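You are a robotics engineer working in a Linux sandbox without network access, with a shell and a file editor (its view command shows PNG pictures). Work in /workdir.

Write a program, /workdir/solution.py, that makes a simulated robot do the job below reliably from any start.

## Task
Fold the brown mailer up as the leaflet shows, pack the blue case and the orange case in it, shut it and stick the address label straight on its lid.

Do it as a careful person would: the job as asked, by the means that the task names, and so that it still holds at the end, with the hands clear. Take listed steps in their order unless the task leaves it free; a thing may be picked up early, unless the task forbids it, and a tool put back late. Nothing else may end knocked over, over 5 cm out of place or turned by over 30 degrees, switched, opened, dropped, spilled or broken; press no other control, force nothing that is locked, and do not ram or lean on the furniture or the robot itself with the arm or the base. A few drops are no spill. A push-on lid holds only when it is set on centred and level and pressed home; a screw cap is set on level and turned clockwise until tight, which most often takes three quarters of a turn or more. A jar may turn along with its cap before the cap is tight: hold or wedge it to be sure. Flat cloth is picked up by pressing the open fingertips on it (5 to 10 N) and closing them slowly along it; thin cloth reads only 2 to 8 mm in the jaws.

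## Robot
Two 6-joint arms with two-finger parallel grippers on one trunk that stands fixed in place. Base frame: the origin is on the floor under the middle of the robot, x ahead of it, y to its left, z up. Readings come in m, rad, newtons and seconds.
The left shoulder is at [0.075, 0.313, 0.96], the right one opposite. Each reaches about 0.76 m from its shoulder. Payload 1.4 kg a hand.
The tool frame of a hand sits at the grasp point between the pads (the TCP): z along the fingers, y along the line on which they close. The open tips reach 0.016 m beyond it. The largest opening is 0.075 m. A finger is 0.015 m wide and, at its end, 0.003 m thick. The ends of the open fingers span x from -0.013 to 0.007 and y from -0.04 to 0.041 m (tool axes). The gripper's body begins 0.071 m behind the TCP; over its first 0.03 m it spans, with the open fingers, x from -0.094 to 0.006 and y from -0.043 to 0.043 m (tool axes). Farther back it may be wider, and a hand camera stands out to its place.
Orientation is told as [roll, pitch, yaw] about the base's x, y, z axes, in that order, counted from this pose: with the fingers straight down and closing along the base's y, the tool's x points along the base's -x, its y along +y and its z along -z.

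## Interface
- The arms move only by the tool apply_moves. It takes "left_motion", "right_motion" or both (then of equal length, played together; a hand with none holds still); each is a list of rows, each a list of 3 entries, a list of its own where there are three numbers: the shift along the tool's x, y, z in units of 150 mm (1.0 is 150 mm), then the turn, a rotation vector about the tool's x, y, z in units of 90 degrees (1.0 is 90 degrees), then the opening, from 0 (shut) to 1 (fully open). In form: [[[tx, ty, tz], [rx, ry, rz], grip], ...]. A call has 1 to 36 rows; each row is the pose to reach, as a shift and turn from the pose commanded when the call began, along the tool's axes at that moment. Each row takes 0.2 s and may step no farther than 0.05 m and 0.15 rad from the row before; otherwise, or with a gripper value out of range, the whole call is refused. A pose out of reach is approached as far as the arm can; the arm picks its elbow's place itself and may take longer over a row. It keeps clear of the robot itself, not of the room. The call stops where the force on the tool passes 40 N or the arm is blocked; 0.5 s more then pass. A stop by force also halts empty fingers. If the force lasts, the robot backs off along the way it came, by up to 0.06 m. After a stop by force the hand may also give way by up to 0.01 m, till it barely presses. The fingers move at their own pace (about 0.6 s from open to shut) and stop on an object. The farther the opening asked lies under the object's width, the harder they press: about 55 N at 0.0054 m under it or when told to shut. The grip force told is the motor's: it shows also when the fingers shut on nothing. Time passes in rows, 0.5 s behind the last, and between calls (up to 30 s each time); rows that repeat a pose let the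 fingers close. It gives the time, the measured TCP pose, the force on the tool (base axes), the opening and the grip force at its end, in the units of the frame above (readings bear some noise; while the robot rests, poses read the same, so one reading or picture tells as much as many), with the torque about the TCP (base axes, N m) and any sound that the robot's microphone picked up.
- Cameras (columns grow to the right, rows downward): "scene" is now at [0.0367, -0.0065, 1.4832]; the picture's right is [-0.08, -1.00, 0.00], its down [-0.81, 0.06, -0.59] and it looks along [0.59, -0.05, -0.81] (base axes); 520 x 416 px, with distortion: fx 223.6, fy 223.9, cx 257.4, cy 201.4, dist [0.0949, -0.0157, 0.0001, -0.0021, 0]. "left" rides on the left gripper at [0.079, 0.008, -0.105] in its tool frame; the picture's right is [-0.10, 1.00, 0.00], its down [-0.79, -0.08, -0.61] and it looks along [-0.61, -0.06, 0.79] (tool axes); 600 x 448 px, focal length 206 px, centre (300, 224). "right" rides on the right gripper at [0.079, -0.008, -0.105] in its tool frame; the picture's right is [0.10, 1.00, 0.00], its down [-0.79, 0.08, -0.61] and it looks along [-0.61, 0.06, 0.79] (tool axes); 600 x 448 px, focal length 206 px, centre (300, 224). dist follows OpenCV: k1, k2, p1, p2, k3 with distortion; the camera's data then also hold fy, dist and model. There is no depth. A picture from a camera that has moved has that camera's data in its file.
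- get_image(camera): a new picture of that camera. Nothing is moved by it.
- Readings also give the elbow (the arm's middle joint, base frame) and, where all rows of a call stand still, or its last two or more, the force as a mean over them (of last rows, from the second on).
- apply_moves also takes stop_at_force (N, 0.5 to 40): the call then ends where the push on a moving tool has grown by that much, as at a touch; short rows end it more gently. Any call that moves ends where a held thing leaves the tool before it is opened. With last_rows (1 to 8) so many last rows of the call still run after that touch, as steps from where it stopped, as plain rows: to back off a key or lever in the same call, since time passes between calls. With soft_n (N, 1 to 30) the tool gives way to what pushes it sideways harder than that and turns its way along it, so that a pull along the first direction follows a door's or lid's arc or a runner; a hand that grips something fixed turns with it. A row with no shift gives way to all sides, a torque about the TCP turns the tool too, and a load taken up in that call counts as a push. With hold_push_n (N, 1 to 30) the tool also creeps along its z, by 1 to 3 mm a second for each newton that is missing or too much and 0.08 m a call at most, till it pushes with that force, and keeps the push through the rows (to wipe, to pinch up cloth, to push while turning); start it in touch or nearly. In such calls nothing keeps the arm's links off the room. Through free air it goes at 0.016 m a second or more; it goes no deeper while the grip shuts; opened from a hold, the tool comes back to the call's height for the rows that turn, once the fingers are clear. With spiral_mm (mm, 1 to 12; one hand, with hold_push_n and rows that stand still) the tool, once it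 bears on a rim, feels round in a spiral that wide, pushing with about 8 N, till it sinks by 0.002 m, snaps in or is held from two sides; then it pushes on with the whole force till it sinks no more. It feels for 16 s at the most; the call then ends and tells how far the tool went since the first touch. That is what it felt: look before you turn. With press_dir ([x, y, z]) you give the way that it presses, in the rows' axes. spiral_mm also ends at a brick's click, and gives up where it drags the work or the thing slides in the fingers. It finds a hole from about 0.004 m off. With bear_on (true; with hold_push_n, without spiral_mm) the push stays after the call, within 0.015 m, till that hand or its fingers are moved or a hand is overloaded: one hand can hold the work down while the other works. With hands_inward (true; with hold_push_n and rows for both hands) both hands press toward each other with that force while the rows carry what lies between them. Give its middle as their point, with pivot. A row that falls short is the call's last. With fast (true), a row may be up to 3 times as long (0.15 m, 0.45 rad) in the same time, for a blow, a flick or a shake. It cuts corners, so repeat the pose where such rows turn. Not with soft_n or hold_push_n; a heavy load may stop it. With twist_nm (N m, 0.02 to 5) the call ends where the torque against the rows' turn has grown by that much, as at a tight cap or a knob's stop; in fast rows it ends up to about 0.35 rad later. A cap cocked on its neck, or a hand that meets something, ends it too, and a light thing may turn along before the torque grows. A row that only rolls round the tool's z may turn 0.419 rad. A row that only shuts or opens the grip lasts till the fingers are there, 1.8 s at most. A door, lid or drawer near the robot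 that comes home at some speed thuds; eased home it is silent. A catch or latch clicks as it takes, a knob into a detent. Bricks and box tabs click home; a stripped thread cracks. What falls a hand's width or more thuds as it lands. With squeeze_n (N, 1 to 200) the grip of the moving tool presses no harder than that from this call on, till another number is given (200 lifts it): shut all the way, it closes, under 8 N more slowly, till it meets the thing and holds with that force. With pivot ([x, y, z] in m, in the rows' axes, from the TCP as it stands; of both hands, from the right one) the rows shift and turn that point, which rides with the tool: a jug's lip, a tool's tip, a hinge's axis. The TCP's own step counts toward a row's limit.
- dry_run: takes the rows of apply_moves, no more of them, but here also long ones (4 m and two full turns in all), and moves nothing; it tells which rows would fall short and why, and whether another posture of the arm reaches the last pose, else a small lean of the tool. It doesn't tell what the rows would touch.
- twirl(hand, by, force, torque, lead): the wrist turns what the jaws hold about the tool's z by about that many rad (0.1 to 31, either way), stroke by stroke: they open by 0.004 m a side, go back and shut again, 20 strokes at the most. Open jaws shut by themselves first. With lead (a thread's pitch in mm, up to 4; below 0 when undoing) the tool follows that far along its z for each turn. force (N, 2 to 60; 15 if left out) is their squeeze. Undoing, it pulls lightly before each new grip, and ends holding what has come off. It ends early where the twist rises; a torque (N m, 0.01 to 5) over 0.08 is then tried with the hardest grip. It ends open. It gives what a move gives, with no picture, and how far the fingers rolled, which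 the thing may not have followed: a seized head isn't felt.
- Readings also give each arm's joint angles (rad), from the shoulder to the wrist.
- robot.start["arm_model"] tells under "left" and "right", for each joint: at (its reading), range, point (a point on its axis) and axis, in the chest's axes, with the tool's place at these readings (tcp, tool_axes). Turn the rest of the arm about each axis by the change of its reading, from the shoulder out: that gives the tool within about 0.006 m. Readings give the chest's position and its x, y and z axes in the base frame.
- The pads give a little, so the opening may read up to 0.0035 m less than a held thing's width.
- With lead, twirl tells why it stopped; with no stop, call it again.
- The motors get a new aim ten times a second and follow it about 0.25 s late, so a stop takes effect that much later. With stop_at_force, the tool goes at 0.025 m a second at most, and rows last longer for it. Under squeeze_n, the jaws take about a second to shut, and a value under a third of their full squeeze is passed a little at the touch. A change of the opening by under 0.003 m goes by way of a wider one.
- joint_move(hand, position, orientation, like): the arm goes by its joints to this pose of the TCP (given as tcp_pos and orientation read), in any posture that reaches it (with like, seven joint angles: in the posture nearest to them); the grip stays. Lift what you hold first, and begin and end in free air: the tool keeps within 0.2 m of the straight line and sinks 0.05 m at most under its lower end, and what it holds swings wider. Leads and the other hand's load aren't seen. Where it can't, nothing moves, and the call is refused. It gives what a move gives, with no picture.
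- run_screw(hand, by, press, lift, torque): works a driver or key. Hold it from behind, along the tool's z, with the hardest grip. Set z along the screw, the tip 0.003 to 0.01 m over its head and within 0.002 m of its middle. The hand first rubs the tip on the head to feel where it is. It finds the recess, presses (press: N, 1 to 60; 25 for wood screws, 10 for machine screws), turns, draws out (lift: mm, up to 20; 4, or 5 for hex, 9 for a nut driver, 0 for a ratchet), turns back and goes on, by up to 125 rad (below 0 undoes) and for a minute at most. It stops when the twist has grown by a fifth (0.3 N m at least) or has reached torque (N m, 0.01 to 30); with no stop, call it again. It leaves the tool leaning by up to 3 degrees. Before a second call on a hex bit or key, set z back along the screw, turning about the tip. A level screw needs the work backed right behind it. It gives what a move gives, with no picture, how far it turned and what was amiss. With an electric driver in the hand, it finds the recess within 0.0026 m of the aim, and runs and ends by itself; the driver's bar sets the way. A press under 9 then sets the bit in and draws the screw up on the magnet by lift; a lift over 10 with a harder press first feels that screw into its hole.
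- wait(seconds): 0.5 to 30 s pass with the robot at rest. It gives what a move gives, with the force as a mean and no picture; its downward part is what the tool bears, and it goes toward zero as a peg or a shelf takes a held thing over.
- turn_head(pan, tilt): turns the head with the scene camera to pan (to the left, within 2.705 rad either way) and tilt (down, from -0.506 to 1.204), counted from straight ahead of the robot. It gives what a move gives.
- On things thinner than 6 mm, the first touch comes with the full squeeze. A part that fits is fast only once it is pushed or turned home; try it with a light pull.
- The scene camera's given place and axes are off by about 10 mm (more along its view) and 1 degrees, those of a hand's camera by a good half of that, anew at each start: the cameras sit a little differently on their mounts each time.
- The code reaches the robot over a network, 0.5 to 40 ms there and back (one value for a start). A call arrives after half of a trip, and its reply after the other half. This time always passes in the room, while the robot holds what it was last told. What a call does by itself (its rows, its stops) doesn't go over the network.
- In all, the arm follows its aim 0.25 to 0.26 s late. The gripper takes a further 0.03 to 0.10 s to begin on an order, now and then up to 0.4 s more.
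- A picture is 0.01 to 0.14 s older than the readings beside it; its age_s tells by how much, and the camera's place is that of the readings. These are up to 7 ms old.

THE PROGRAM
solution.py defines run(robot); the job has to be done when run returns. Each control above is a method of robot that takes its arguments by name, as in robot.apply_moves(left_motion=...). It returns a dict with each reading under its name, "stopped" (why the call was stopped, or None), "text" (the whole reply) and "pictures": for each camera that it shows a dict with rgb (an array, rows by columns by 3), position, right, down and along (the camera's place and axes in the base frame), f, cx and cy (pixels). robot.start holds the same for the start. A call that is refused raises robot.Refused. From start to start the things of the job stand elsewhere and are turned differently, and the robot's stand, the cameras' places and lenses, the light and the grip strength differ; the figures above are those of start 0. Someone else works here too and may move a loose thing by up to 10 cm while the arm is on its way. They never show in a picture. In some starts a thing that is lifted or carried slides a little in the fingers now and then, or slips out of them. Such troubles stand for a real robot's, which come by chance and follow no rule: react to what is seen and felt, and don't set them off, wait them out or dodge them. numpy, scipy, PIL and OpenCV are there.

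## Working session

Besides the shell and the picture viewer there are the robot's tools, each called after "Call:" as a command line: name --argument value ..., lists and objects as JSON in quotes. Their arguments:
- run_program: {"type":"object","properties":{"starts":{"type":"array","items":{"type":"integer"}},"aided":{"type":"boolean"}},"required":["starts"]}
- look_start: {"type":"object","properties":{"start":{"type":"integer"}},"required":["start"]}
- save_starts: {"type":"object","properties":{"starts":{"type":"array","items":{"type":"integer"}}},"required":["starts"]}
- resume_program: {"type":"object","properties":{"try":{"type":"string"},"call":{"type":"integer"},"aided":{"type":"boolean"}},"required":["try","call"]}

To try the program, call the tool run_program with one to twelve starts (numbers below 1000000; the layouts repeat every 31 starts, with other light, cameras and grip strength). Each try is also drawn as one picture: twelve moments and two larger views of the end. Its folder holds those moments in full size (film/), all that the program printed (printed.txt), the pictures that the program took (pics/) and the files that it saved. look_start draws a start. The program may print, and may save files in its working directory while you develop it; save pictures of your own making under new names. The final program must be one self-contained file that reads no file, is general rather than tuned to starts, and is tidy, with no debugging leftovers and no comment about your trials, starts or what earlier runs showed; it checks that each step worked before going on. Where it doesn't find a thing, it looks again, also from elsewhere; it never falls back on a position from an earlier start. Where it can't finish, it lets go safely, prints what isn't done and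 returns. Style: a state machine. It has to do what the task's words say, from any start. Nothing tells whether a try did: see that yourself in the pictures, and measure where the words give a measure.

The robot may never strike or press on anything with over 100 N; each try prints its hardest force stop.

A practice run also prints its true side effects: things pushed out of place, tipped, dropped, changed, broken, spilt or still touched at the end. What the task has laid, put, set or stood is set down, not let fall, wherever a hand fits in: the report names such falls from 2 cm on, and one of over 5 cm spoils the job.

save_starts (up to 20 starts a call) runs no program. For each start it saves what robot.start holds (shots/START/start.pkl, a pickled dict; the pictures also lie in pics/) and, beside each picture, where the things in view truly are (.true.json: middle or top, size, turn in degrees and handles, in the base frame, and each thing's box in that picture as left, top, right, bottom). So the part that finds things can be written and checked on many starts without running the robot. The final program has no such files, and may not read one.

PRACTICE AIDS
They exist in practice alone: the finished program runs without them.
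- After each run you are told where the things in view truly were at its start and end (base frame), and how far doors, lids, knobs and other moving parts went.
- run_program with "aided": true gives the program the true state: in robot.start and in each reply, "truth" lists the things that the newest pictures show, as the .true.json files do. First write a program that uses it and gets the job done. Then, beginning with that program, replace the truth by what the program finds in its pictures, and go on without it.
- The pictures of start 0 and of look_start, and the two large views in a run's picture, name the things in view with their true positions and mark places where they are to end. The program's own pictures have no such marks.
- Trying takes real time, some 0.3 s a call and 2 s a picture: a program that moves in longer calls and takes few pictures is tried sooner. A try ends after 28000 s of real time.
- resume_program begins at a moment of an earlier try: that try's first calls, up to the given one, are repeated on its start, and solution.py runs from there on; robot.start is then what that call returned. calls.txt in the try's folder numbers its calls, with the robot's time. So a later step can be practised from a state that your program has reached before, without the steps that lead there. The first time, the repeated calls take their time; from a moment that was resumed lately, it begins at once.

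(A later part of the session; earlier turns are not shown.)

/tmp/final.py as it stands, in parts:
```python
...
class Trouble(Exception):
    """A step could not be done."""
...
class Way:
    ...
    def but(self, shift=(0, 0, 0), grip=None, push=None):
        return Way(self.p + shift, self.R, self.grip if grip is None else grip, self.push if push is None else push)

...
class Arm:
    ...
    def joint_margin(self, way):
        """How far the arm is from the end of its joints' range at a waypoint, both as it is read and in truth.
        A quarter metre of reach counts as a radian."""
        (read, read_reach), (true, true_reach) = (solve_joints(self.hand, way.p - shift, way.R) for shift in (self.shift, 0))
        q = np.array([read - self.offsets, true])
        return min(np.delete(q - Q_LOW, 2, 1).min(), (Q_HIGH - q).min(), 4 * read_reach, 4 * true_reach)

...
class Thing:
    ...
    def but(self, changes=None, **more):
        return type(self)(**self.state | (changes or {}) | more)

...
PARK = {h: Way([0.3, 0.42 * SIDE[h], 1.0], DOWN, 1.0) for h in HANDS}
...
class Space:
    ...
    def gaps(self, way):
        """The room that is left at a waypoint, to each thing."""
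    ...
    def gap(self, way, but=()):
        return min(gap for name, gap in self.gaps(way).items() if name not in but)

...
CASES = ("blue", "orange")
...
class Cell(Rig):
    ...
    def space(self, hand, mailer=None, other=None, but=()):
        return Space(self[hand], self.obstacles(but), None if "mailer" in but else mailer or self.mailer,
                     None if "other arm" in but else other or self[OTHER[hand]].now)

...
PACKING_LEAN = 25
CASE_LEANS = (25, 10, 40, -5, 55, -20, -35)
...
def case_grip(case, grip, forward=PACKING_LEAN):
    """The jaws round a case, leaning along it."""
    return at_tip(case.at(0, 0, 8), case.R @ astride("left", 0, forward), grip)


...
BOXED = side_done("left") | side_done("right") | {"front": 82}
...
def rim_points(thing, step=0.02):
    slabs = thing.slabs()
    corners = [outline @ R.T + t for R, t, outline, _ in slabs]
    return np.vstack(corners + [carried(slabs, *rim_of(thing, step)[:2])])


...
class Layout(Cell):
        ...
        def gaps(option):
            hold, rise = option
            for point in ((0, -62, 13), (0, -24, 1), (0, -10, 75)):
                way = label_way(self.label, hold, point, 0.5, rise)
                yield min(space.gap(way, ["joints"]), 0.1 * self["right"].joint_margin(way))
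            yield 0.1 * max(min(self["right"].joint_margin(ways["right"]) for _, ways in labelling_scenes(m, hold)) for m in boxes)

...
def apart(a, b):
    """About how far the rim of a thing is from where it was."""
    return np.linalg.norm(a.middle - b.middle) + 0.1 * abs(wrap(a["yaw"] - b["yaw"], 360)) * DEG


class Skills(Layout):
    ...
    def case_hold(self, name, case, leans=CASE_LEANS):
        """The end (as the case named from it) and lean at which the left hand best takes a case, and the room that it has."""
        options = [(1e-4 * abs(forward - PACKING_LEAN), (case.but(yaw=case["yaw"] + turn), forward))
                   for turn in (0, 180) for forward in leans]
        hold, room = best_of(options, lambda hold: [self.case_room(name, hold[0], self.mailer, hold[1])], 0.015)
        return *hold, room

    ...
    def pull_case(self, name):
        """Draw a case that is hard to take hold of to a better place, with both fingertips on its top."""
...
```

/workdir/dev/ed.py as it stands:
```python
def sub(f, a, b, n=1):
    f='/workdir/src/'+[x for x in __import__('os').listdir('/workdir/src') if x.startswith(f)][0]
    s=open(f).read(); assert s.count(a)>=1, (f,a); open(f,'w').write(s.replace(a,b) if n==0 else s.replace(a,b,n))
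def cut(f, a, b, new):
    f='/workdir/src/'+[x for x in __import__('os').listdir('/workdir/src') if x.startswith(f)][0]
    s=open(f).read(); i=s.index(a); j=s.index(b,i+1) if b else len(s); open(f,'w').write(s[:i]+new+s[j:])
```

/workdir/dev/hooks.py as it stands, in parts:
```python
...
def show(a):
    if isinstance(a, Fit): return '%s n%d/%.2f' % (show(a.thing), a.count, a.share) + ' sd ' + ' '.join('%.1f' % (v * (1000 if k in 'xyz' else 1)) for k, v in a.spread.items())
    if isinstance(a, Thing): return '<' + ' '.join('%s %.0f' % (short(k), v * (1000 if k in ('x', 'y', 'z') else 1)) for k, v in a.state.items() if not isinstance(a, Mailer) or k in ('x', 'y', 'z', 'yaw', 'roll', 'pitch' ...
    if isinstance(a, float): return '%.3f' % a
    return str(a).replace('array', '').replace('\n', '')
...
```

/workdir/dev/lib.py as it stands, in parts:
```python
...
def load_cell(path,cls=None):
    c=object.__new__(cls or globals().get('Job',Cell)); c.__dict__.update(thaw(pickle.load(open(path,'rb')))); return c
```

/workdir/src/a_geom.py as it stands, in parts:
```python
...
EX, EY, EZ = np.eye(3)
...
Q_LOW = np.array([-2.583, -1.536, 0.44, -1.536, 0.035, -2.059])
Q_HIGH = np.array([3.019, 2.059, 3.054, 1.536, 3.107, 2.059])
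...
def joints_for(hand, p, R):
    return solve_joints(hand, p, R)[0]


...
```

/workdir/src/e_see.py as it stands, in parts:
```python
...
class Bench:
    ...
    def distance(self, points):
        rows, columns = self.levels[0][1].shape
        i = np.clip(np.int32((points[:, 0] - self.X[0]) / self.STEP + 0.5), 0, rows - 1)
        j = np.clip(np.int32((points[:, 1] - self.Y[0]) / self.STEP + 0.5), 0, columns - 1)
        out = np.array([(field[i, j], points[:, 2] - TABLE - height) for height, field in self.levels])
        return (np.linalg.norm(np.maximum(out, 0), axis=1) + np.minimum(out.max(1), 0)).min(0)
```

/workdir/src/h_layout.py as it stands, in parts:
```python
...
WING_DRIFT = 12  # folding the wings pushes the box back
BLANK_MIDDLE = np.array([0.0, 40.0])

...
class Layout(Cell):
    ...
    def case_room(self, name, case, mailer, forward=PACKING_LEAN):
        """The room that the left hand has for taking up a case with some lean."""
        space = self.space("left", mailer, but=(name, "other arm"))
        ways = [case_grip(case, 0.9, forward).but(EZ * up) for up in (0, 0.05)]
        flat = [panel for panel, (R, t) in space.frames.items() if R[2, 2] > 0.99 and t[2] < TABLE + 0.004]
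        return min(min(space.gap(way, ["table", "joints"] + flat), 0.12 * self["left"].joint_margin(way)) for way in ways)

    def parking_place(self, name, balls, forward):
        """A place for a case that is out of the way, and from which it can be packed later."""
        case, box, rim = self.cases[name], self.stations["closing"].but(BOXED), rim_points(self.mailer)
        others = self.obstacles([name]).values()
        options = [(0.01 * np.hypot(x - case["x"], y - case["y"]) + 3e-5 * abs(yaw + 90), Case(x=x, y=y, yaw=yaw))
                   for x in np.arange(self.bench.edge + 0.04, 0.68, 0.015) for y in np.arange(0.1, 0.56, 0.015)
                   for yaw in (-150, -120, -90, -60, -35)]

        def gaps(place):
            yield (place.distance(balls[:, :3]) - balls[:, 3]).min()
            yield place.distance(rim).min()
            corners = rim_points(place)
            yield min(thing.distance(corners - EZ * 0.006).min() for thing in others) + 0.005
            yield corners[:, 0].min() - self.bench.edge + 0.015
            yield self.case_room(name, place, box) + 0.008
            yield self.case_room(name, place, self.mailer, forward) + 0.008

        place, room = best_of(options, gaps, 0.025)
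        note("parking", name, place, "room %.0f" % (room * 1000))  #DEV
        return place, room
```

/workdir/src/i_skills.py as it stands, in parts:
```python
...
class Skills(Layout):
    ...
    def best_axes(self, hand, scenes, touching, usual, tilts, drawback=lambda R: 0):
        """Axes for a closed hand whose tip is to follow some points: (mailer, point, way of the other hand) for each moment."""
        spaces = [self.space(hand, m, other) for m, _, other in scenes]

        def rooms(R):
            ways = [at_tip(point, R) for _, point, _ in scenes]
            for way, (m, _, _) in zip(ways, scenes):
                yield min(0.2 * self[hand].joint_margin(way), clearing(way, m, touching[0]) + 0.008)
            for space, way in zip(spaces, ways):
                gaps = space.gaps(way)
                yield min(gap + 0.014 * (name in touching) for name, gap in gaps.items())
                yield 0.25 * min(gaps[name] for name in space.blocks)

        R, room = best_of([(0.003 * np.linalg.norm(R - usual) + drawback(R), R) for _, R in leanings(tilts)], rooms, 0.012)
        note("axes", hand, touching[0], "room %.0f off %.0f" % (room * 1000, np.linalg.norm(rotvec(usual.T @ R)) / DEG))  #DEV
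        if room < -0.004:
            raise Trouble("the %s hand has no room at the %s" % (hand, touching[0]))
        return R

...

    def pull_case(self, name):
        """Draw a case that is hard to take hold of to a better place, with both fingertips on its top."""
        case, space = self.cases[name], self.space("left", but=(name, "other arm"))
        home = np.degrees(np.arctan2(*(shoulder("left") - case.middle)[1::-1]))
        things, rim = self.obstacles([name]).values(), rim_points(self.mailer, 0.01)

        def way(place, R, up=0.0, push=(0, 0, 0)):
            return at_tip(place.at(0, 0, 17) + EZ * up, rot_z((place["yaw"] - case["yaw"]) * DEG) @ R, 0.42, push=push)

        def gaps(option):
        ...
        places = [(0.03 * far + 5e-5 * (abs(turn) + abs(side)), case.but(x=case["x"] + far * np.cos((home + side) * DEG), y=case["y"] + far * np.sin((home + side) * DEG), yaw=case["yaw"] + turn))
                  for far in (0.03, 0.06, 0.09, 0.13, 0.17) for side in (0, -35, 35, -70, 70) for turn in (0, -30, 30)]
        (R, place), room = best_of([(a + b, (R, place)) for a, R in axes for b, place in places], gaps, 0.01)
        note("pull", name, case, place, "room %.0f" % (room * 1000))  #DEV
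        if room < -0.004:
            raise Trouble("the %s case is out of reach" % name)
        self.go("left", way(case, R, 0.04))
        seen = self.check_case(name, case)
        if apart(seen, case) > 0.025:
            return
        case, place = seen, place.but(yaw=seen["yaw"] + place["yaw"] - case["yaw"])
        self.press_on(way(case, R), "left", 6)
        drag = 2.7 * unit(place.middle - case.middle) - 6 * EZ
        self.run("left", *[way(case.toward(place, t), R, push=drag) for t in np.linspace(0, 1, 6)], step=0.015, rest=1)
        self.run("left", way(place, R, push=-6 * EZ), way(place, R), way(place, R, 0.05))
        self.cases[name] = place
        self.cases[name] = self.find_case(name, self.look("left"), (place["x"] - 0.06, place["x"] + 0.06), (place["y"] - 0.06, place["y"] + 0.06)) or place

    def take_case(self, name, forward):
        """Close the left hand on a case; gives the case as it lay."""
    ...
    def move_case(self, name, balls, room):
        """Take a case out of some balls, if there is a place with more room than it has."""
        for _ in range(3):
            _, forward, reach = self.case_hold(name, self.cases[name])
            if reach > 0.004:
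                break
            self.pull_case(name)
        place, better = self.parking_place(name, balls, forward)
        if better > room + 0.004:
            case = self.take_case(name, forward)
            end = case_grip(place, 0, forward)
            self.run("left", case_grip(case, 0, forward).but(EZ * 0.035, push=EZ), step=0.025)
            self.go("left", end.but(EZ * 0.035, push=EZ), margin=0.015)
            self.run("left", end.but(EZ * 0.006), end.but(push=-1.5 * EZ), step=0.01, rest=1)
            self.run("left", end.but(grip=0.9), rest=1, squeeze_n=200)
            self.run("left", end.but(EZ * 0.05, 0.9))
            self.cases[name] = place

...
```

```bash
cd /workdir && ./trb 124 | sed -E 's/DONE back.*(label \[)/OK \1/'; grep -v "^ *[0-9]*   \.\|fit n" runs/124_start74/log.txt | grep "case\|parking\|pull\|station\|TROUBLE\|NEAR" | cut -c1-150 | head -60
```

```text
== 70:  856 OK label [19.6  0.6 55. ] turn -1.000 tilt 3 [0.794, 0.798]
 140 Movedthe blue case has been moved [clear_cases, move_case, take_case, check_case
== 73:  839 OK label [20.5  4.5 55. ] turn 0.000 tilt 3 [0.794, 0.798]
== 74:  524 GAVE UP  524 DONE back 82 front 82 lbe 89 lfe 89 li 98 lo 90 lt 81 rbe 89 rfe 89 ri 99 ro 90 rt 80  
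 134 Movedthe blue case has been moved [clear_cases, move_case, take_case, check_case
 519 a move was stopped: out of reach [pack, move_case, pull_case, 
 524 the blue case is out of reach [pack, move_case, pull_case
 524 the blue case is out of reach [pack, move_case, pull_case
 524 the blue case is out of reach [pack, move_case, pull_case
== 75:  874 OK label [18.7  3.1 55. ] turn 0.000 tilt 3 [0.794, 0.798]
== 76:  861 OK label [20.   4.9 55. ] turn -1.000 tilt 3 [0.794, 0.798]
== 77:  838 OK label [19.8  2.3 55. ] turn 0.000 tilt 3 [0.794, 0.798]
== 78:  820 OK label [19.7  3.3 55. ] turn 0.000 tilt 3 [0.794, 0.798]
== 79:  911 OK label [17.4  1.6 55. ] turn -1.000 tilt 3 [0.794, 0.798]
 544 "the tab of the right side didnt click home" [seat_side
== 80:  813 OK label [19.5  2.6 55. ] turn -1.000 tilt 3 [0.794, 0.798]
== 81:  844 OK label [19.5  2.  55. ] turn 0.000 tilt 3 [0.794, 0.798]
 146 Movedthe left hand missed the orange case [clear_cases, move_case, take_case
== 82:  818 OK label [20.6  3.5 55. ] turn 1.000 tilt 3 [0.794, 0.798]
== 83:  825 OK label [19.5  2.  55. ] turn 0.000 tilt 3 [0.794, 0.798]
   5 case blue filled 0.43 <x 307 y 260 yaw 116> n52/0.90 sd 1.0 0.7 1.5
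   5 case orange filled 0.43 <x 421 y 308 yaw 77> n46/0.79 sd 0.9 0.7 1.8
  98 case blue filled 0.45 <x 310 y 278 yaw 116> n55/0.95 sd 0.8 0.7 1.4
  98 case orange filled 0.45 <x 427 y 327 yaw 77> n46/0.79 sd 0.7 0.7 1.6
  98 case blue filled 0.45 <x 310 y 278 yaw 116> n55/0.95 sd 0.8 0.7 1.4
  98 case orange filled 0.46 <x 427 y 327 yaw 77> n46/0.79 sd 0.7 0.7 1.6
  98 station scoop <x 430 y 5 yaw -70> room 25
  98 station handover <x 420 y 70 yaw -65> room 25
  98 station raising <x 395 y 5 yaw -52> room 17
  98 station creasing <x 385 y 153 yaw -150> room 25
  98 station left <x 402 y -25 yaw -106> room 25
  98 station right <x 410 y 170 yaw -85> room 25
  98 station closing <x 455 y 60 yaw -78> room 18
  98 STATE clear_cases #55 at <x 377 yaw 242 y -3>  cpu 28
  98 case blue filled 0.45 <x 310 y 278 yaw 116> n55/0.95 sd 0.8 0.7 1.4
  98 case orange filled 0.45 <x 428 y 327 yaw 78> n46/0.79 sd 0.7 0.7 1.6
  98 parking blue <x 288 y 325 yaw -150> room 16
 130 case blue filled 0.27 <x 301 y 305 yaw 24> n20/0.40 sd 1.3 1.0 3.1
 134 case blue filled 0.29 <x 309 y 337 yaw 94> n8/0.15 sd 1.5 3.1 5.3
 134 TROUBLE Moved('the blue case has been moved') [('clear_cases', 2014), ('move_case', 1866), ('take_case', 1844), ('check_case', 1795)] 
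 140 STATE clear_cases #64 at <x 377 y -3 yaw 242>  cpu 34
 140 case blue filled 0.45 <x 308 y 347 yaw 113> n49/0.84 sd 0.8 0.6 1.4
 140 case orange filled 0.45 <x 428 y 327 yaw 78> n46/0.79 sd 0.7 0.7 1.6
 140 parking orange <x 468 y 355 yaw -90> room 25
 144 case orange filled 0.45 <x 429 y 328 yaw 79> n48/0.83 sd 0.9 0.7 1.6
 155 case blue filled 0.45 <x 308 y 347 yaw 113> n48/0.83 sd 0.8 0.6 1.4
 155 case orange filled 0.43 <x 461 y 352 yaw 89> n46/0.79 sd 0.8 0.7 1.5
 462 station closing <x 455 y 60 yaw -78> room 18
 486 case blue filled 0.45 <x 308 y 347 yaw 113> n48/0.83 sd 0.8 0.6 1.4
 486 case orange filled 0.43 <x 461 y 352 yaw 89> n46/0.79 sd 0.8 0.7 1.5
 490 case orange filled 0.46 <x 462 y 354 yaw 91> n48/0.83 sd 0.9 0.7 1.6
 510 case blue filled 0.45 <x 308 y 347 yaw 113> n48/0.83 sd 0.8 0.6 1.4
 510 pull blue <x 308 y 347 yaw 113> <x 287 y 325 yaw 143> room 0
 515 case blue filled 0.47 <x 310 y 349 yaw 112> n56/1.00 sd 0.9 0.7 1.6
 519 TROUBLE Trouble('a move was stopped: out of reach') [('pack', 2370), ('move_case', 1863), ('pull_case', 1832), ('run', 968), ('run_both', 979)] b
 524 case blue filled 0.45 <x 296 y 348 yaw 114> n49/0.84 sd 0.8 0.6 1.4
 524 pull blue <x 296 y 348 yaw 114> <x 275 y 326 yaw 144> room -10
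 524 TROUBLE Trouble('the blue case is out of reach') [('pack', 2370), ('move_case', 1863), ('pull_case', 1824)] back 82 front 82 lbe 89 lfe 89 li 98 
 524 case blue filled 0.45 <x 296 y 348 yaw 114> n49/0.84 sd 0.8 0.6 1.4
 524 pull blue <x 296 y 348 yaw 114> <x 275 y 326 yaw 144> room -10
 524 TROUBLE Trouble('the blue case is out of reach') [('pack', 2370), ('move_case', 1863), ('pull_case', 1824)] back 82 front 82 lbe 89 lfe 89 li 98 
 524 case blue filled 0.45 <x 296 y 348 yaw 114> n49/0.84 sd 0.8 0.6 1.4
 524 pull blue <x 296 y 348 yaw 114> <x 275 y 326 yaw 144> room -10
 524 TROUBLE Trouble('the blue case is out of reach') [('pack', 2370), ('move_case', 1863), ('pull_case', 1824)] back 82 front 82 lbe 89 lfe 89 li 98 
```

```bash
cd /workdir && cat dev/lib.py; ls runs/124_start74/pics | grep scene.png | tail -3; ls runs/124_start74/*.pkl | grep -v fit_ | xargs -n1 basename | tr '\n' ' '
```

```text
import sys,os,glob,pickle,json,time
exec(compile(''.join(open(f).read() for f in sorted(glob.glob('/workdir/src/[a-y]_*.py')))+open('/workdir/dev/hooks.py').read().replace("open('log.txt', 'a')","sys.stdout"),'lib','exec'))
def overlay(view,things,scale=1,crop=None):
    im=cv2.resize(np.uint8(np.clip(view.rgb[...,::-1]*(0.7+0.3*view.open[...,None]),0,255)),None,fx=scale,fy=scale,interpolation=cv2.INTER_CUBIC); U=[]
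    for t,col in things:
        i,p,n=skyline(view,t,rim_of(t)); u=(view.project(carried(t.slabs(),i,p))+.5)*scale-.5 if len(i) else []; U+=list(u)
        for q in u: cv2.circle(im,tuple(np.int32(q*8)),5,col,-1,cv2.LINE_AA,3)
    if crop and U:
        U=np.array(U); c=(U.min(0)+U.max(0))/2; s=max(np.ptp(U[:,0])/crop[0],np.ptp(U[:,1])/crop[1])*1.25; s=max(s,.6)
        im=cv2.warpAffine(im,np.array([[1/s,0,crop[0]/2-c[0]/s],[0,1/s,crop[1]/2-c[1]/s]]),crop,flags=cv2.INTER_AREA)
    elif crop: im=cv2.resize(im,crop)
    return im
def sheet(ims,n=5,f='/workdir/my/a.png',names=None):
    ims=[i.copy() for i in ims]
    for i,t in zip(ims,names or []): cv2.putText(i,str(t),(3,14),0,.45,(0,255,0),1)
    while len(ims)%n: ims.append(ims[0]*0)
    cv2.imwrite(f,np.vstack([np.hstack(ims[i:i+n]) for i in range(0,len(ims),n)]))
def rundir(n): return sorted(glob.glob('/workdir/runs/%03d_*'%n[0]+str(n[1]) if isinstance(n,tuple) else '/workdir/runs/%03d_*'%n))[0]
def load_views(d):
    out=[]
    with open(d+'/views.pkl','rb') as f:
        while True:
            try: r=pickle.load(f)
            except EOFError: return out
            v=object.__new__(View); v.__dict__.update(r['view']); v.rgb=np.float32(cv2.imdecode(v.rgb,-1)); v.open=np.float32(cv2.imdecode(v.open,-1)); r['view']=v; out.append(r)
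def load_cell(path,cls=None):
    c=object.__new__(cls or globals().get('Job',Cell)); c.__dict__.update(thaw(pickle.load(open(path,'rb')))); return c
330_scene.png
331_scene.png
332_scene.png
at_clear_cases-64.pkl at_clear_cases.pkl at_crease_back.pkl at_fold_ears-212.pkl at_fold_ears.pkl at_lift_side-236.pkl at_lift_side.pkl at_look_round.pkl at_pack-293.pkl at_pack-297.pkl at_pack-301.pkl at_pack.pkl at_pinch_side.pkl at_place_box.pkl at_raise_floor.pkl at_review_blank.pkl at_review_box-296.pkl at_review_box-300.pkl at_review_box.pkl at_roll_side-243.pkl at_roll_side.pkl at_seat_side-252.pkl at_seat_side.pkl at_slide_blank.pkl at_stand_front.pkl at_swap_hands.pkl at_take_front.pkl views.pkl 
```

```bash
cd /workdir && cat > /tmp/t.py <<'E'
exec(open('/workdir/dev/lib.py').read())
c=load_cell('runs/124_start74/at_pack.pkl')
case=c.cases['blue']; print(show(case), 'edge', c.bench.edge)
del c.cases['orange']
for cs in (case, case.but(x=.296,y=.348)):
  for turn in (0,180):
    for f in CASE_LEANS:
        sp=c.space('left',c.mailer,but=('blue','other arm'))
        o=[]
        for up in (0,.05):
            w=case_grip(cs.but(yaw=cs['yaw']+turn),0.9,f).but(EZ*up); g=sp.gaps(w); 
            o.append({k:round(v*1000) for k,v in g.items() if v<0.012 and k!='table'})
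        print(turn,f,o, np.round(joints_for('left',w.p,w.R),2))
print(Q_LOW,Q_HIGH)
E
python /tmp/t.py
```

```text
<x 308 y 347 yaw 113> edge 0.24800000000000016
0 25 [{'joints': -367, 'bench': -3}, {'joints': -367}] [-0.2  0.4  2.1  1.1  1.5 -3. ]
0 10 [{'joints': -347, 'bench': 11}, {'joints': -347}] [-0.2  0.1  2.4  0.8  1.5 -2.9]
0 40 [{'joints': -385, 'bench': -4}, {'joints': -385, 'bench': 6}] [-0.2  0.6  1.8  1.4  1.5 -3. ]
0 -5 [{'joints': -325}, {'joints': -325}] [-0.1 -0.1  2.6  0.5  1.6 -2.9]
0 55 [{'joints': -401, 'bench': -4}, {'joints': -401, 'bench': 2}] [-0.2  0.9  1.5  1.7  1.5 -3.1]
0 -20 [{'joints': -301, 'trunk': -2}, {'joints': -301, 'trunk': -2}] [-0.  -0.2  2.9  0.1  1.7 -2.8]
0 -35 [{'joints': -280, 'trunk': -32}, {'joints': -280, 'trunk': -16}] [ 0.1 -0.1  3.1 -0.5  1.8 -2.8]
180 25 [{'trunk': -19, 'bench': 3}, {'trunk': -19}] [-0.1 -0.1  2.6  0.1  1.7  0.2]
180 10 [{'trunk': 5, 'bench': -1}, {'trunk': 5, 'bench': 10}] [-0.2  0.1  2.4  0.5  1.6  0.2]
180 40 [{'trunk': -35}, {'trunk': -35}] [-0.1 -0.2  2.9 -0.2  1.8  0.2]
180 -5 [{'bench': -7}, {'bench': 4}] [-0.2  0.4  2.1  0.8  1.6  0.2]
180 55 [{'joints': -65, 'trunk': -42, 'shoulder': 6}, {'joints': -41, 'trunk': -42, 'shoulder': 6}] [ 0.  -0.1  3.2 -0.8  1.9  0.2]
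180 -20 [{'bench': -11}, {'bench': 3}] [-0.2  0.6  1.8  1.   1.5  0.1]
180 -35 [{'bench': -16}, {'bench': -5}] [-0.3  0.9  1.5  1.3  1.5  0.1]
0 25 [{'joints': -372, 'bench': -9}, {'joints': -372}] [-0.2  0.4  2.1  1.1  1.5 -3. ]
0 10 [{'joints': -353, 'bench': 8}, {'joints': -353}] [-0.2  0.1  2.4  0.8  1.5 -2.9]
0 40 [{'joints': -389, 'bench': -8}, {'joints': -389, 'bench': 6}] [-0.2  0.6  1.9  1.4  1.5 -3. ]
0 -5 [{'joints': -331, 'trunk': 4}, {'joints': -331, 'trunk': 4}] [-0.1 -0.1  2.7  0.5  1.6 -2.9]
0 55 [{'joints': -404, 'bench': -11}, {'joints': -404, 'bench': -4}] [-0.3  0.9  1.6  1.6  1.5 -3.1]
0 -20 [{'joints': -306, 'trunk': -14}, {'joints': -306, 'trunk': -14}] [-0.1 -0.3  2.9  0.1  1.7 -2.8]
0 -35 [{'joints': -282, 'trunk': -41}, {'joints': -282, 'trunk': -25}] [ 0.1 -0.2  3.2 -0.4  1.8 -2.8]
180 25 [{'trunk': -31, 'bench': 6}, {'trunk': -31}] [-0.2 -0.1  2.7  0.1  1.7  0.2]
180 10 [{'trunk': -7, 'bench': -11}, {'trunk': -2}] [-0.2  0.1  2.4  0.5  1.6  0.2]
180 40 [{'trunk': -47, 'shoulder': 1}, {'trunk': -47, 'shoulder': 1}] [-0.1 -0.3  2.9 -0.2  1.8  0.2]
180 -5 [{'bench': -6}, {'bench': 0}] [-0.2  0.3  2.1  0.7  1.6  0.2]
180 55 [{'joints': -136, 'trunk': -53, 'shoulder': -6}, {'joints': -58, 'trunk': -53, 'shoulder': -6}] [-0.  -0.2  3.2 -0.8  1.9  0.2]
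180 -20 [{'bench': -6}, {'bench': -2}] [-0.3  0.6  1.9  1.   1.5  0.1]
180 -35 [{'bench': -11}, {'bench': -11}] [-0.3  0.9  1.6  1.3  1.5  0.1]
[-2.6 -1.5  0.4 -1.5  0.  -2.1] [3.  2.1 3.1 1.5 3.1 2.1]
```

View /workdir/runs/124_start74/pics/332_scene.png

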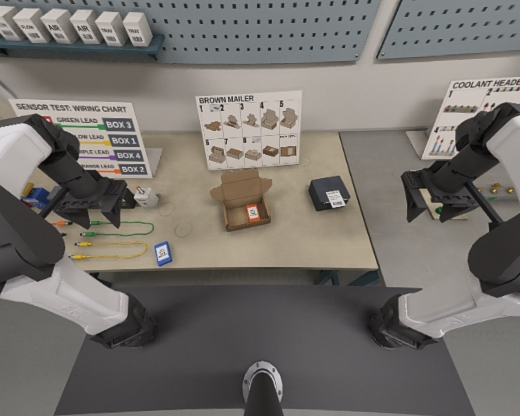

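```bash
cd /workdir && python - <<'E'
exec(open('/workdir/dev/ed.py').read())
cut('h', '''        return min(min(space.gap(way, ["table", "joints"] + flat)''', '''
    def parking_place''', '''        rooms = [0.12 * self["left"].joint_margin(way) for way in ways]
        for way in ways:
            rooms += [gap + LOW_CLUTTER * (thing == "bench") for thing, gap in space.gaps(way).items() if thing not in ("table", "joints", *flat)]
        return min(rooms)
''')
sub('h', '''BLANK_MIDDLE =''', '''LOW_CLUTTER = 0.006  # a fingertip may come this far over the outline of a lead
BLANK_MIDDLE =''')
sub('i', '''    def pull_case(self, name):
        """Draw a case that is hard to take hold of to a better place, with both fingertips on its top."""''', '''    def pull_case(self, name, least):
        """Draw a case that is hard to take hold of to a better place, with both fingertips on its top.
        Tells whether there was a way to do so with some least room."""''')
sub('i', '''        if room < -0.004:
            raise Trouble("the %s case is out of reach" % name)
''', '''        if room < least:
            return False
''')
sub('i', '''        if apart(seen, case) > 0.025:
            return
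''', '''        if apart(seen, case) > 0.025:
            return True
''')
sub('i', '''(place["y"] - 0.06, place["y"] + 0.06)) or place
''', '''(place["y"] - 0.06, place["y"] + 0.06)) or place
        return True
''')
sub('i', '''            _, forward, reach = self.case_hold(name, self.cases[name])
            if reach > 0.004:
                break
            self.pull_case(name)
''', '''            reach = self.case_hold(name, self.cases[name])[2]
            if reach > 0.004 or not self.pull_case(name, max(reach + 0.003, -0.004)):
                break
        forward = self.case_hold(name, self.cases[name])[1]
''')
E
cat > /tmp/t.py <<'E'
exec(open('/workdir/dev/lib.py').read())
import io
note=lambda *a: None
rng=np.random.default_rng(int(sys.argv[1]))
class Done(Exception): pass
res=Counter()
dirs=sorted(glob.glob('runs/12[34]_start*'))[int(sys.argv[1])::2]
for d in dirs:
    c0=load_cell(d+'/at_clear_cases.pkl'); c=load_cell(d+'/at_pack.pkl'); c.mailer=c.mailer.but(BOXED)
    for a in c.arms.values(): a.goal=PARK[a.hand]; a.holds=0
    for k in range(8):
        name=CASES[k%2]; base=c0.cases[name]
        r=0.1*np.sqrt(rng.uniform()); a=rng.uniform(0,6.28)
        case=base.but(x=base['x']+r*np.cos(a),y=base['y']+r*np.sin(a),yaw=rng.uniform(0,180))
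        rim=rim_points(case)
        if c.bench.distance(rim-EZ*.006).min()<0.002 or rim[:,0].min()<c.bench.edge or case.distance(rim_points(c.mailer)).min()<0.005: continue
        c.cases={name:case}
        room=c.case_hold(name,case,[PACKING_LEAN])[2]
        if room>=0.002: res['direct']+=1; continue
        reach=c.case_hold(name,case)[2]
        if reach>0.004: res['regrasp']+=1; continue
        def go(*a,**k): raise Done()
        c.go=go; t=time.time()
        try: ok=c.pull_case(name,max(reach+.003,-.004))
        except Done: ok=True
        kind='pull' if ok else 'tight' if reach>-0.006 else 'FAIL'
        res[kind]+=1
        h=c.case_hold(name,case); sp=c.space('left',c.mailer,but=(name,'other arm')); g=sp.gaps(case_grip(h[0],.9,h[1]))
        print(d[-2:],kind,show(case),'reach %.0f'%(reach*1e3),h[1],{k:round(v*1000) for k,v in g.items() if v<0.006 and k!='table'},'%.0fs'%(time.time()-t),flush=True)
print(res)
E
(timeout 500 python /tmp/t.py 0 > /tmp/o0 2>&1 &  timeout 500 python /tmp/t.py 1 > /tmp/o1 2>&1; wait); cat /tmp/o0 /tmp/o1
```

```text
61 pull <x 609 y 126 yaw 164> reach -25 25 {'joints': -73} 3s
61 pull <x 643 y 49 yaw 0> reach -20 55 {'joints': -63} 3s
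61 pull <x 631 y 106 yaw 97> reach -19 25 {'joints': -17, 'lid': -19} 3s
61 pull <x 587 y 106 yaw 116> reach -10 25 {'lid': -6, 'flap': -8} 4s
63 pull <x 653 y 249 yaw 168> reach -31 25 {'joints': -93, 'bench': -13} 1s
65 pull <x 578 y 252 yaw 9> reach 2 10 {'bench': 1} 0s
65 tight <x 545 y 140 yaw 167> reach 3 -35 {} 3s
67 pull <x 437 y 205 yaw 128> reach -5 40 {'left back ear': 4, 'left outer': -3, 'left top': -3, 'left inner': 3, 'left wing': -5} 0s
71 pull <x 615 y 433 yaw 44> reach -11 -5 {'joints': -26, 'bench': -7} 0s
71 pull <x 309 y 429 yaw 99> reach -3 -5 {'bench': -9} 1s
71 pull <x 664 y 295 yaw 26> reach -5 55 {'joints': -12} 1s
74 pull <x 454 y 399 yaw 95> reach -1 25 {'bench': -7} 1s
76 pull <x 703 y 302 yaw 177> reach -56 25 {'joints': -178} 1s
76 pull <x 564 y 308 yaw 139> reach 0 10 {'bench': -6} 0s
76 pull <x 468 y 267 yaw 35> reach -1 25 {'bench': -7} 0s
76 pull <x 580 y 218 yaw 173> reach -2 25 {'joints': 3} 0s
76 pull <x 609 y 291 yaw 11> reach -7 -5 {'joints': -15, 'bench': 1} 0s
76 pull <x 561 y 350 yaw 71> reach -5 40 {'bench': -11} 1s
78 FAIL <x 770 y 269 yaw 23> reach -60 55 {'joints': -195} 2s
78 pull <x 605 y 320 yaw 178> reach -17 25 {'joints': -45} 0s
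80 pull <x 616 y 343 yaw 16> reach -11 40 {'joints': -28} 0s
Counter({'direct': 56, 'pull': 19, 'regrasp': 6, 'tight': 1, 'FAIL': 1})
62 pull <x 631 y 373 yaw 76> reach -3 25 {'bench': -9} 0s
62 pull <x 615 y 288 yaw 177> reach -15 25 {'joints': -39} 1s
64 pull <x 414 y 183 yaw 97> reach -4 25 {'left front ear': 0, 'left back ear': 4, 'left outer': -4, 'left top': -4, 'left inner': 2} 0s
66 pull <x 608 y 216 yaw 85> reach 0 40 {} 0s
68 pull <x 597 y 260 yaw 119> reach -6 10 {'joints': -9, 'left wing': -4} 0s
73 pull <x 606 y 303 yaw 169> reach -4 40 {'joints': -3} 0s
75 FAIL <x 560 y 120 yaw 69> reach -12 10 {'joints': -17, 'lid': -6, 'left wing': 0} 2s
75 pull <x 625 y 93 yaw 113> reach -19 40 {'back': -8, 'lid': -12, 'flap': -19, 'right back ear': -5, 'right outer': -2, 'right top': -8, 'right inner': -8, 'right wing': -2} 4s
79 pull <x 366 y 160 yaw 121> reach 1 55 {'front': 1, 'left front ear': 1, 'left outer': 2} 0s
81 tight <x 573 y 66 yaw 17> reach -1 25 {'lid': 5} 2s
81 pull <x 639 y 71 yaw 133> reach -16 55 {'joints': -38, 'floor': 3, 'back': 2, 'lid': -2, 'flap': -13, 'right back ear': 2, 'right outer': -1, 'right wing': -7} 4s
81 FAIL <x 569 y -20 yaw 28> reach -25 25 {'joints': -16, 'back': 4, 'lid': -19, 'flap': -8, 'right back ear': 5, 'right outer': 3, 'right wing': -13} 2s
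81 FAIL <x 555 y 64 yaw 83> reach -13 10 {'joints': -26, 'lid': -6} 2s
Counter({'direct': 47, 'regrasp': 18, 'pull': 9, 'FAIL': 3, 'tight': 1})
```

```bash
cd /workdir && grep -n -E '^.{131,}$' src/*.py | grep -v '#DEV$' | sed -E 's/^src\/(.)[a-z_]*.py:([0-9]+):/\1 \2 /' ; grep -n "WALL\b" src/*.py | head
```

```text
c 28         "inner": ("top", 145, [(145, -46.7), (198.3, -44), (198.3, -9), (201, -9), (201, 9), (198.3, 9), (198.3, 44), (145, 46.7)]),
c 175     links = [(*(points[4] + outward * d), 0.033) for d in (0.04, 0.065)] + [(*(points[3] + points[4]) / 2 + outward * 0.035, 0.036)]
d 94             detours = [Way(*chain(self.hand, np.clip(qa + (qb - qa) * t + random.normal(0, spread, 6), Q_LOW + 0.08, Q_HIGH - 0.08))[:2],
e 162     peak = crossing & (fall >= np.roll(fall, 1, 1)) & (fall > np.roll(fall, -1, 1)) & (fall > 0.8) & (abs(steps) <= spans[:, None])
e 206                 slopes = np.array([np.sum((view.project(carried(slabs, index, points)) - pixels) * normals, 1) for slabs in nudged]).T * 100
f 140                                (feeder["x"] - 0.07, feeder["x"]), (feeder["y"] - 0.06, feeder["y"] + 0.06), height=0.075, step=0.003)
f 255         usual = np.r_[self.mailer["x"], self.mailer["y"], self.mailer["yaw"], np.tile(np.r_[USUAL_OFFSETS, USUAL_SHIFT, np.zeros(6)], 2)]
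f 256         spread = np.r_[0.03, 0.03, 3, np.tile([0.008, 0.008, 0.012, 0.05, 0.03, 0.04] + [0.004] * 3 + [0.008] * 3 + [0.012] * 3, 2)]
h 106     return a.placed(BLANK_MIDDLE, a.at(*BLANK_MIDDLE, 0) * (1 - t) + b.at(*BLANK_MIDDLE, 0) * t, a["yaw"] + (b["yaw"] - a["yaw"]) * t)
h 146             yield 0.1 * max(min(self["right"].joint_margin(ways["right"]) for _, ways in labelling_scenes(m, hold)) for m in boxes)
h 168             yield min(m.at(x, -FLOOR_Y, 0)[0] for x in (-FLOOR_X, FLOOR_X)) - self.bench.edge + 0.025 + m.middle[2] - TABLE + m["plate"]
h 176                    for dx in np.arange(-0.075, 0.08, 0.015) for dy in np.arange(-0.125, 0.13, 0.025) for turn in range(-35, 22, 7)]
h 187                             for x in np.arange(0.37, 0.55, 0.035) for y in np.arange(-0.04, 0.22, 0.035) for shares in ((0.2,), (0.5,), (0, 1))]
h 220             rooms += [gap + LOW_CLUTTER * (thing == "bench") for thing, gap in space.gaps(way).items() if thing not in ("table", "joints", *flat)]
i 57         self.run(hand, way.but(EZ * 0.01), way.but(EZ * 0.004), way, way.but(push=-2 * EZ), way.but(push=-force * EZ), step=0.008, ramp=3)
i 233                 yield min(step.distance(rim).min(), *(thing.distance(rim_points(step) - EZ * 0.006).min() for thing in things)) + 0.004
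i 237         axes = [(1e-4 * tilt, aim(lean(tilt, home + side), rot_z((home + side) * DEG)[:, 0])) for tilt in (25, 40, 55) for side in (0, -30, 30)]
i 238         places = [(0.03 * far + 5e-5 * (abs(turn) + abs(side)), case.but(x=case["x"] + far * np.cos((home + side) * DEG), y=case["y"] + far * np.sin((home + side) * DEG), yaw=case["yaw"] + turn))
i 254         self.cases[name] = self.find_case(name, self.look("left"), (place["x"] - 0.06, place["x"] + 0.06), (place["y"] - 0.06, place["y"] + 0.06)) or place
i 324         spots = [(x * s, y) for s in (1, -1) for x, y in ((110, 0), (110, 30), (110, -30), (170, 0), (100, -75), (55, -75), (100, 75),
i 325                                                           (50, 130), (50, 175), (95, 160), (40, 222), (55, 0))] + [(0, -70), (0, 222), (0, 150)]
i 351         self.run_both({h: [way(h, s, 0, 18), way(h, s, 0, 8), way(h, s, 0), way(h, s, 0, down=force)] for h, s in chosen.items()}, step=0.012)
j 101         """Run the left hand's outer fingertip along the table up to the end of the left side. Gives the blank as it is felt there."""
j 113         """Curl the end up by the friction of a pad on its edge, till it stays off the table; then slide the pad under it and pinch."""
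j 116             self.run("left", end_way(felt, 0, 115, tilt, 0.55, inward=4), end_way(felt, 2, 115, tilt, 0.55, inward=4), step=0.005, ramp=1.5)
j 117             self.run("left", *[end_way(felt, lift, 114, tilt, 0.55, inward=3.5, up=0.5) for lift in lifts[1:]], step=0.009, rest=len(lifts) // 2)
j 119             self.run("left", end_way(felt, lifts[-1] / 3, 115, tilt, 0.55, inward=1.5), end_way(felt, lifts[-1] / 3, 127, tilt, 0.55), step=0.012)
j 121         self.run("left", end_way(felt, 0, 125, 25, 0.36, above=4), end_way(felt, 0, 123, 25, 0.36, down=2), end_way(felt, 0, 114, 25, 0.36, inward=2.5, down=2), step=0.007, ramp=1.5)
j 123         self.run("left", end_way(felt, 5, 112, 35, 0.36, inward=2.5), end_way(felt, 9, 106, 50, 0.36, inward=2.5), end_way(felt, 12, 96, 62, 0.3, inward=2.5, up=0.3), step=0.007, rest=1)
j 135         R = self.best_axes("right", [(m, point + EZ * 0.001, end_way(m, 0, 123, 10, 0.6))], ("floor", "table"), m.R @ heading(-20, 62, 0, -1), (0, 15, 28, 40))
j 186         R = self.best_axes("left", scenes, ("back", "lid", "table"), m.R @ aim(lean(15, 126), rot_z(200 * DEG)[:, 0]), (0, 15, 28, 40))
j 204         self.hold_front((m.but(plate=76, z=0.005), (0, 0)), *[(spun(m, there, t).but(plate=76 + 10 * t, z=0.008), (0, 0)) for t in np.linspace(0, 1, 7)])
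j 217         m = self.mailer.but({name: self.stations["left"][name] for name in ("x", "y", "z", "yaw", "roll", "pitch", "plate", "back")})
j 230             stances = [{"plate": 0, "back": 0}] + [{"plate": a * on_lid, "back": a * (1 - on_lid)} for a in (25, 50, 75) for on_lid in (0, 1)]
j 272         lifts = [side_way(m, hand, 20, 0, 60, y=-16, press=1), side_way(m, hand, 25, 0, 59, press=1.3), side_way(m, hand, 30, 0, 56, press=1.3)]
j 281             self.run(hand, side_way(m, hand, 60, 0, 30), side_way(m, hand, 35, 0, 50), side_way(m, hand, 35, 0, 50, r=80), step=0.015)
j 325                                          (112, 34, 12, (-1.5, -4)), (128, 35, 2, (-1, -4)), (150, 39, 2, (0, -2)), (162, 44, 2, (0, -1))):
j 473                 self.overbend(hand, wing, (s * (LID_X + 32), 160), 178, 2.2, aim(lean(60, 90 - 100 * s), -s * EX), (30, 45, 60, 75),
j 492                 self.run("right", flap_grip(m.but(lid=lid, flap=tilt + 9 - lid), "right", BENDING_X, tilt, push=(0.7, -2.5)), step=0.015)
j 522         self.run("left", *[flap_span(self.mailer, 0, grip, force * firm) for grip, force in ((0.55, 2.4), (0.47, 1.8), (FORK, 1.4))], rest=1)
j 558         self.run("right", *[lid_press(m.but(lid=lid), press=force) for lid, force in ((90, 3), (95, 4), (98, 6))], step=0.008, rest=1)
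j 669         """Hold the label over the lid and look at both. Gives the box as the right hand has to take it to be, for the label to land right."""
j 676         rough, _ = search(view, usual, view.evidence("bright"), range(-24, 25, 6), (x - 0.025, x + 0.025), (y - 0.025, y + 0.025), z - TABLE, 0.002)
j 723             self.run("left", *[wipe_way(m, x, y, z, down) for z, down in ((72, 0), (62, 0), (58, 2), (58, 6))], step=0.008, rest=1)
src/c_model.py:6:FLOOR_X, FLOOR_Y, EAR_X, WALL = 83.3, 49.4, 80.0, 55.2
```

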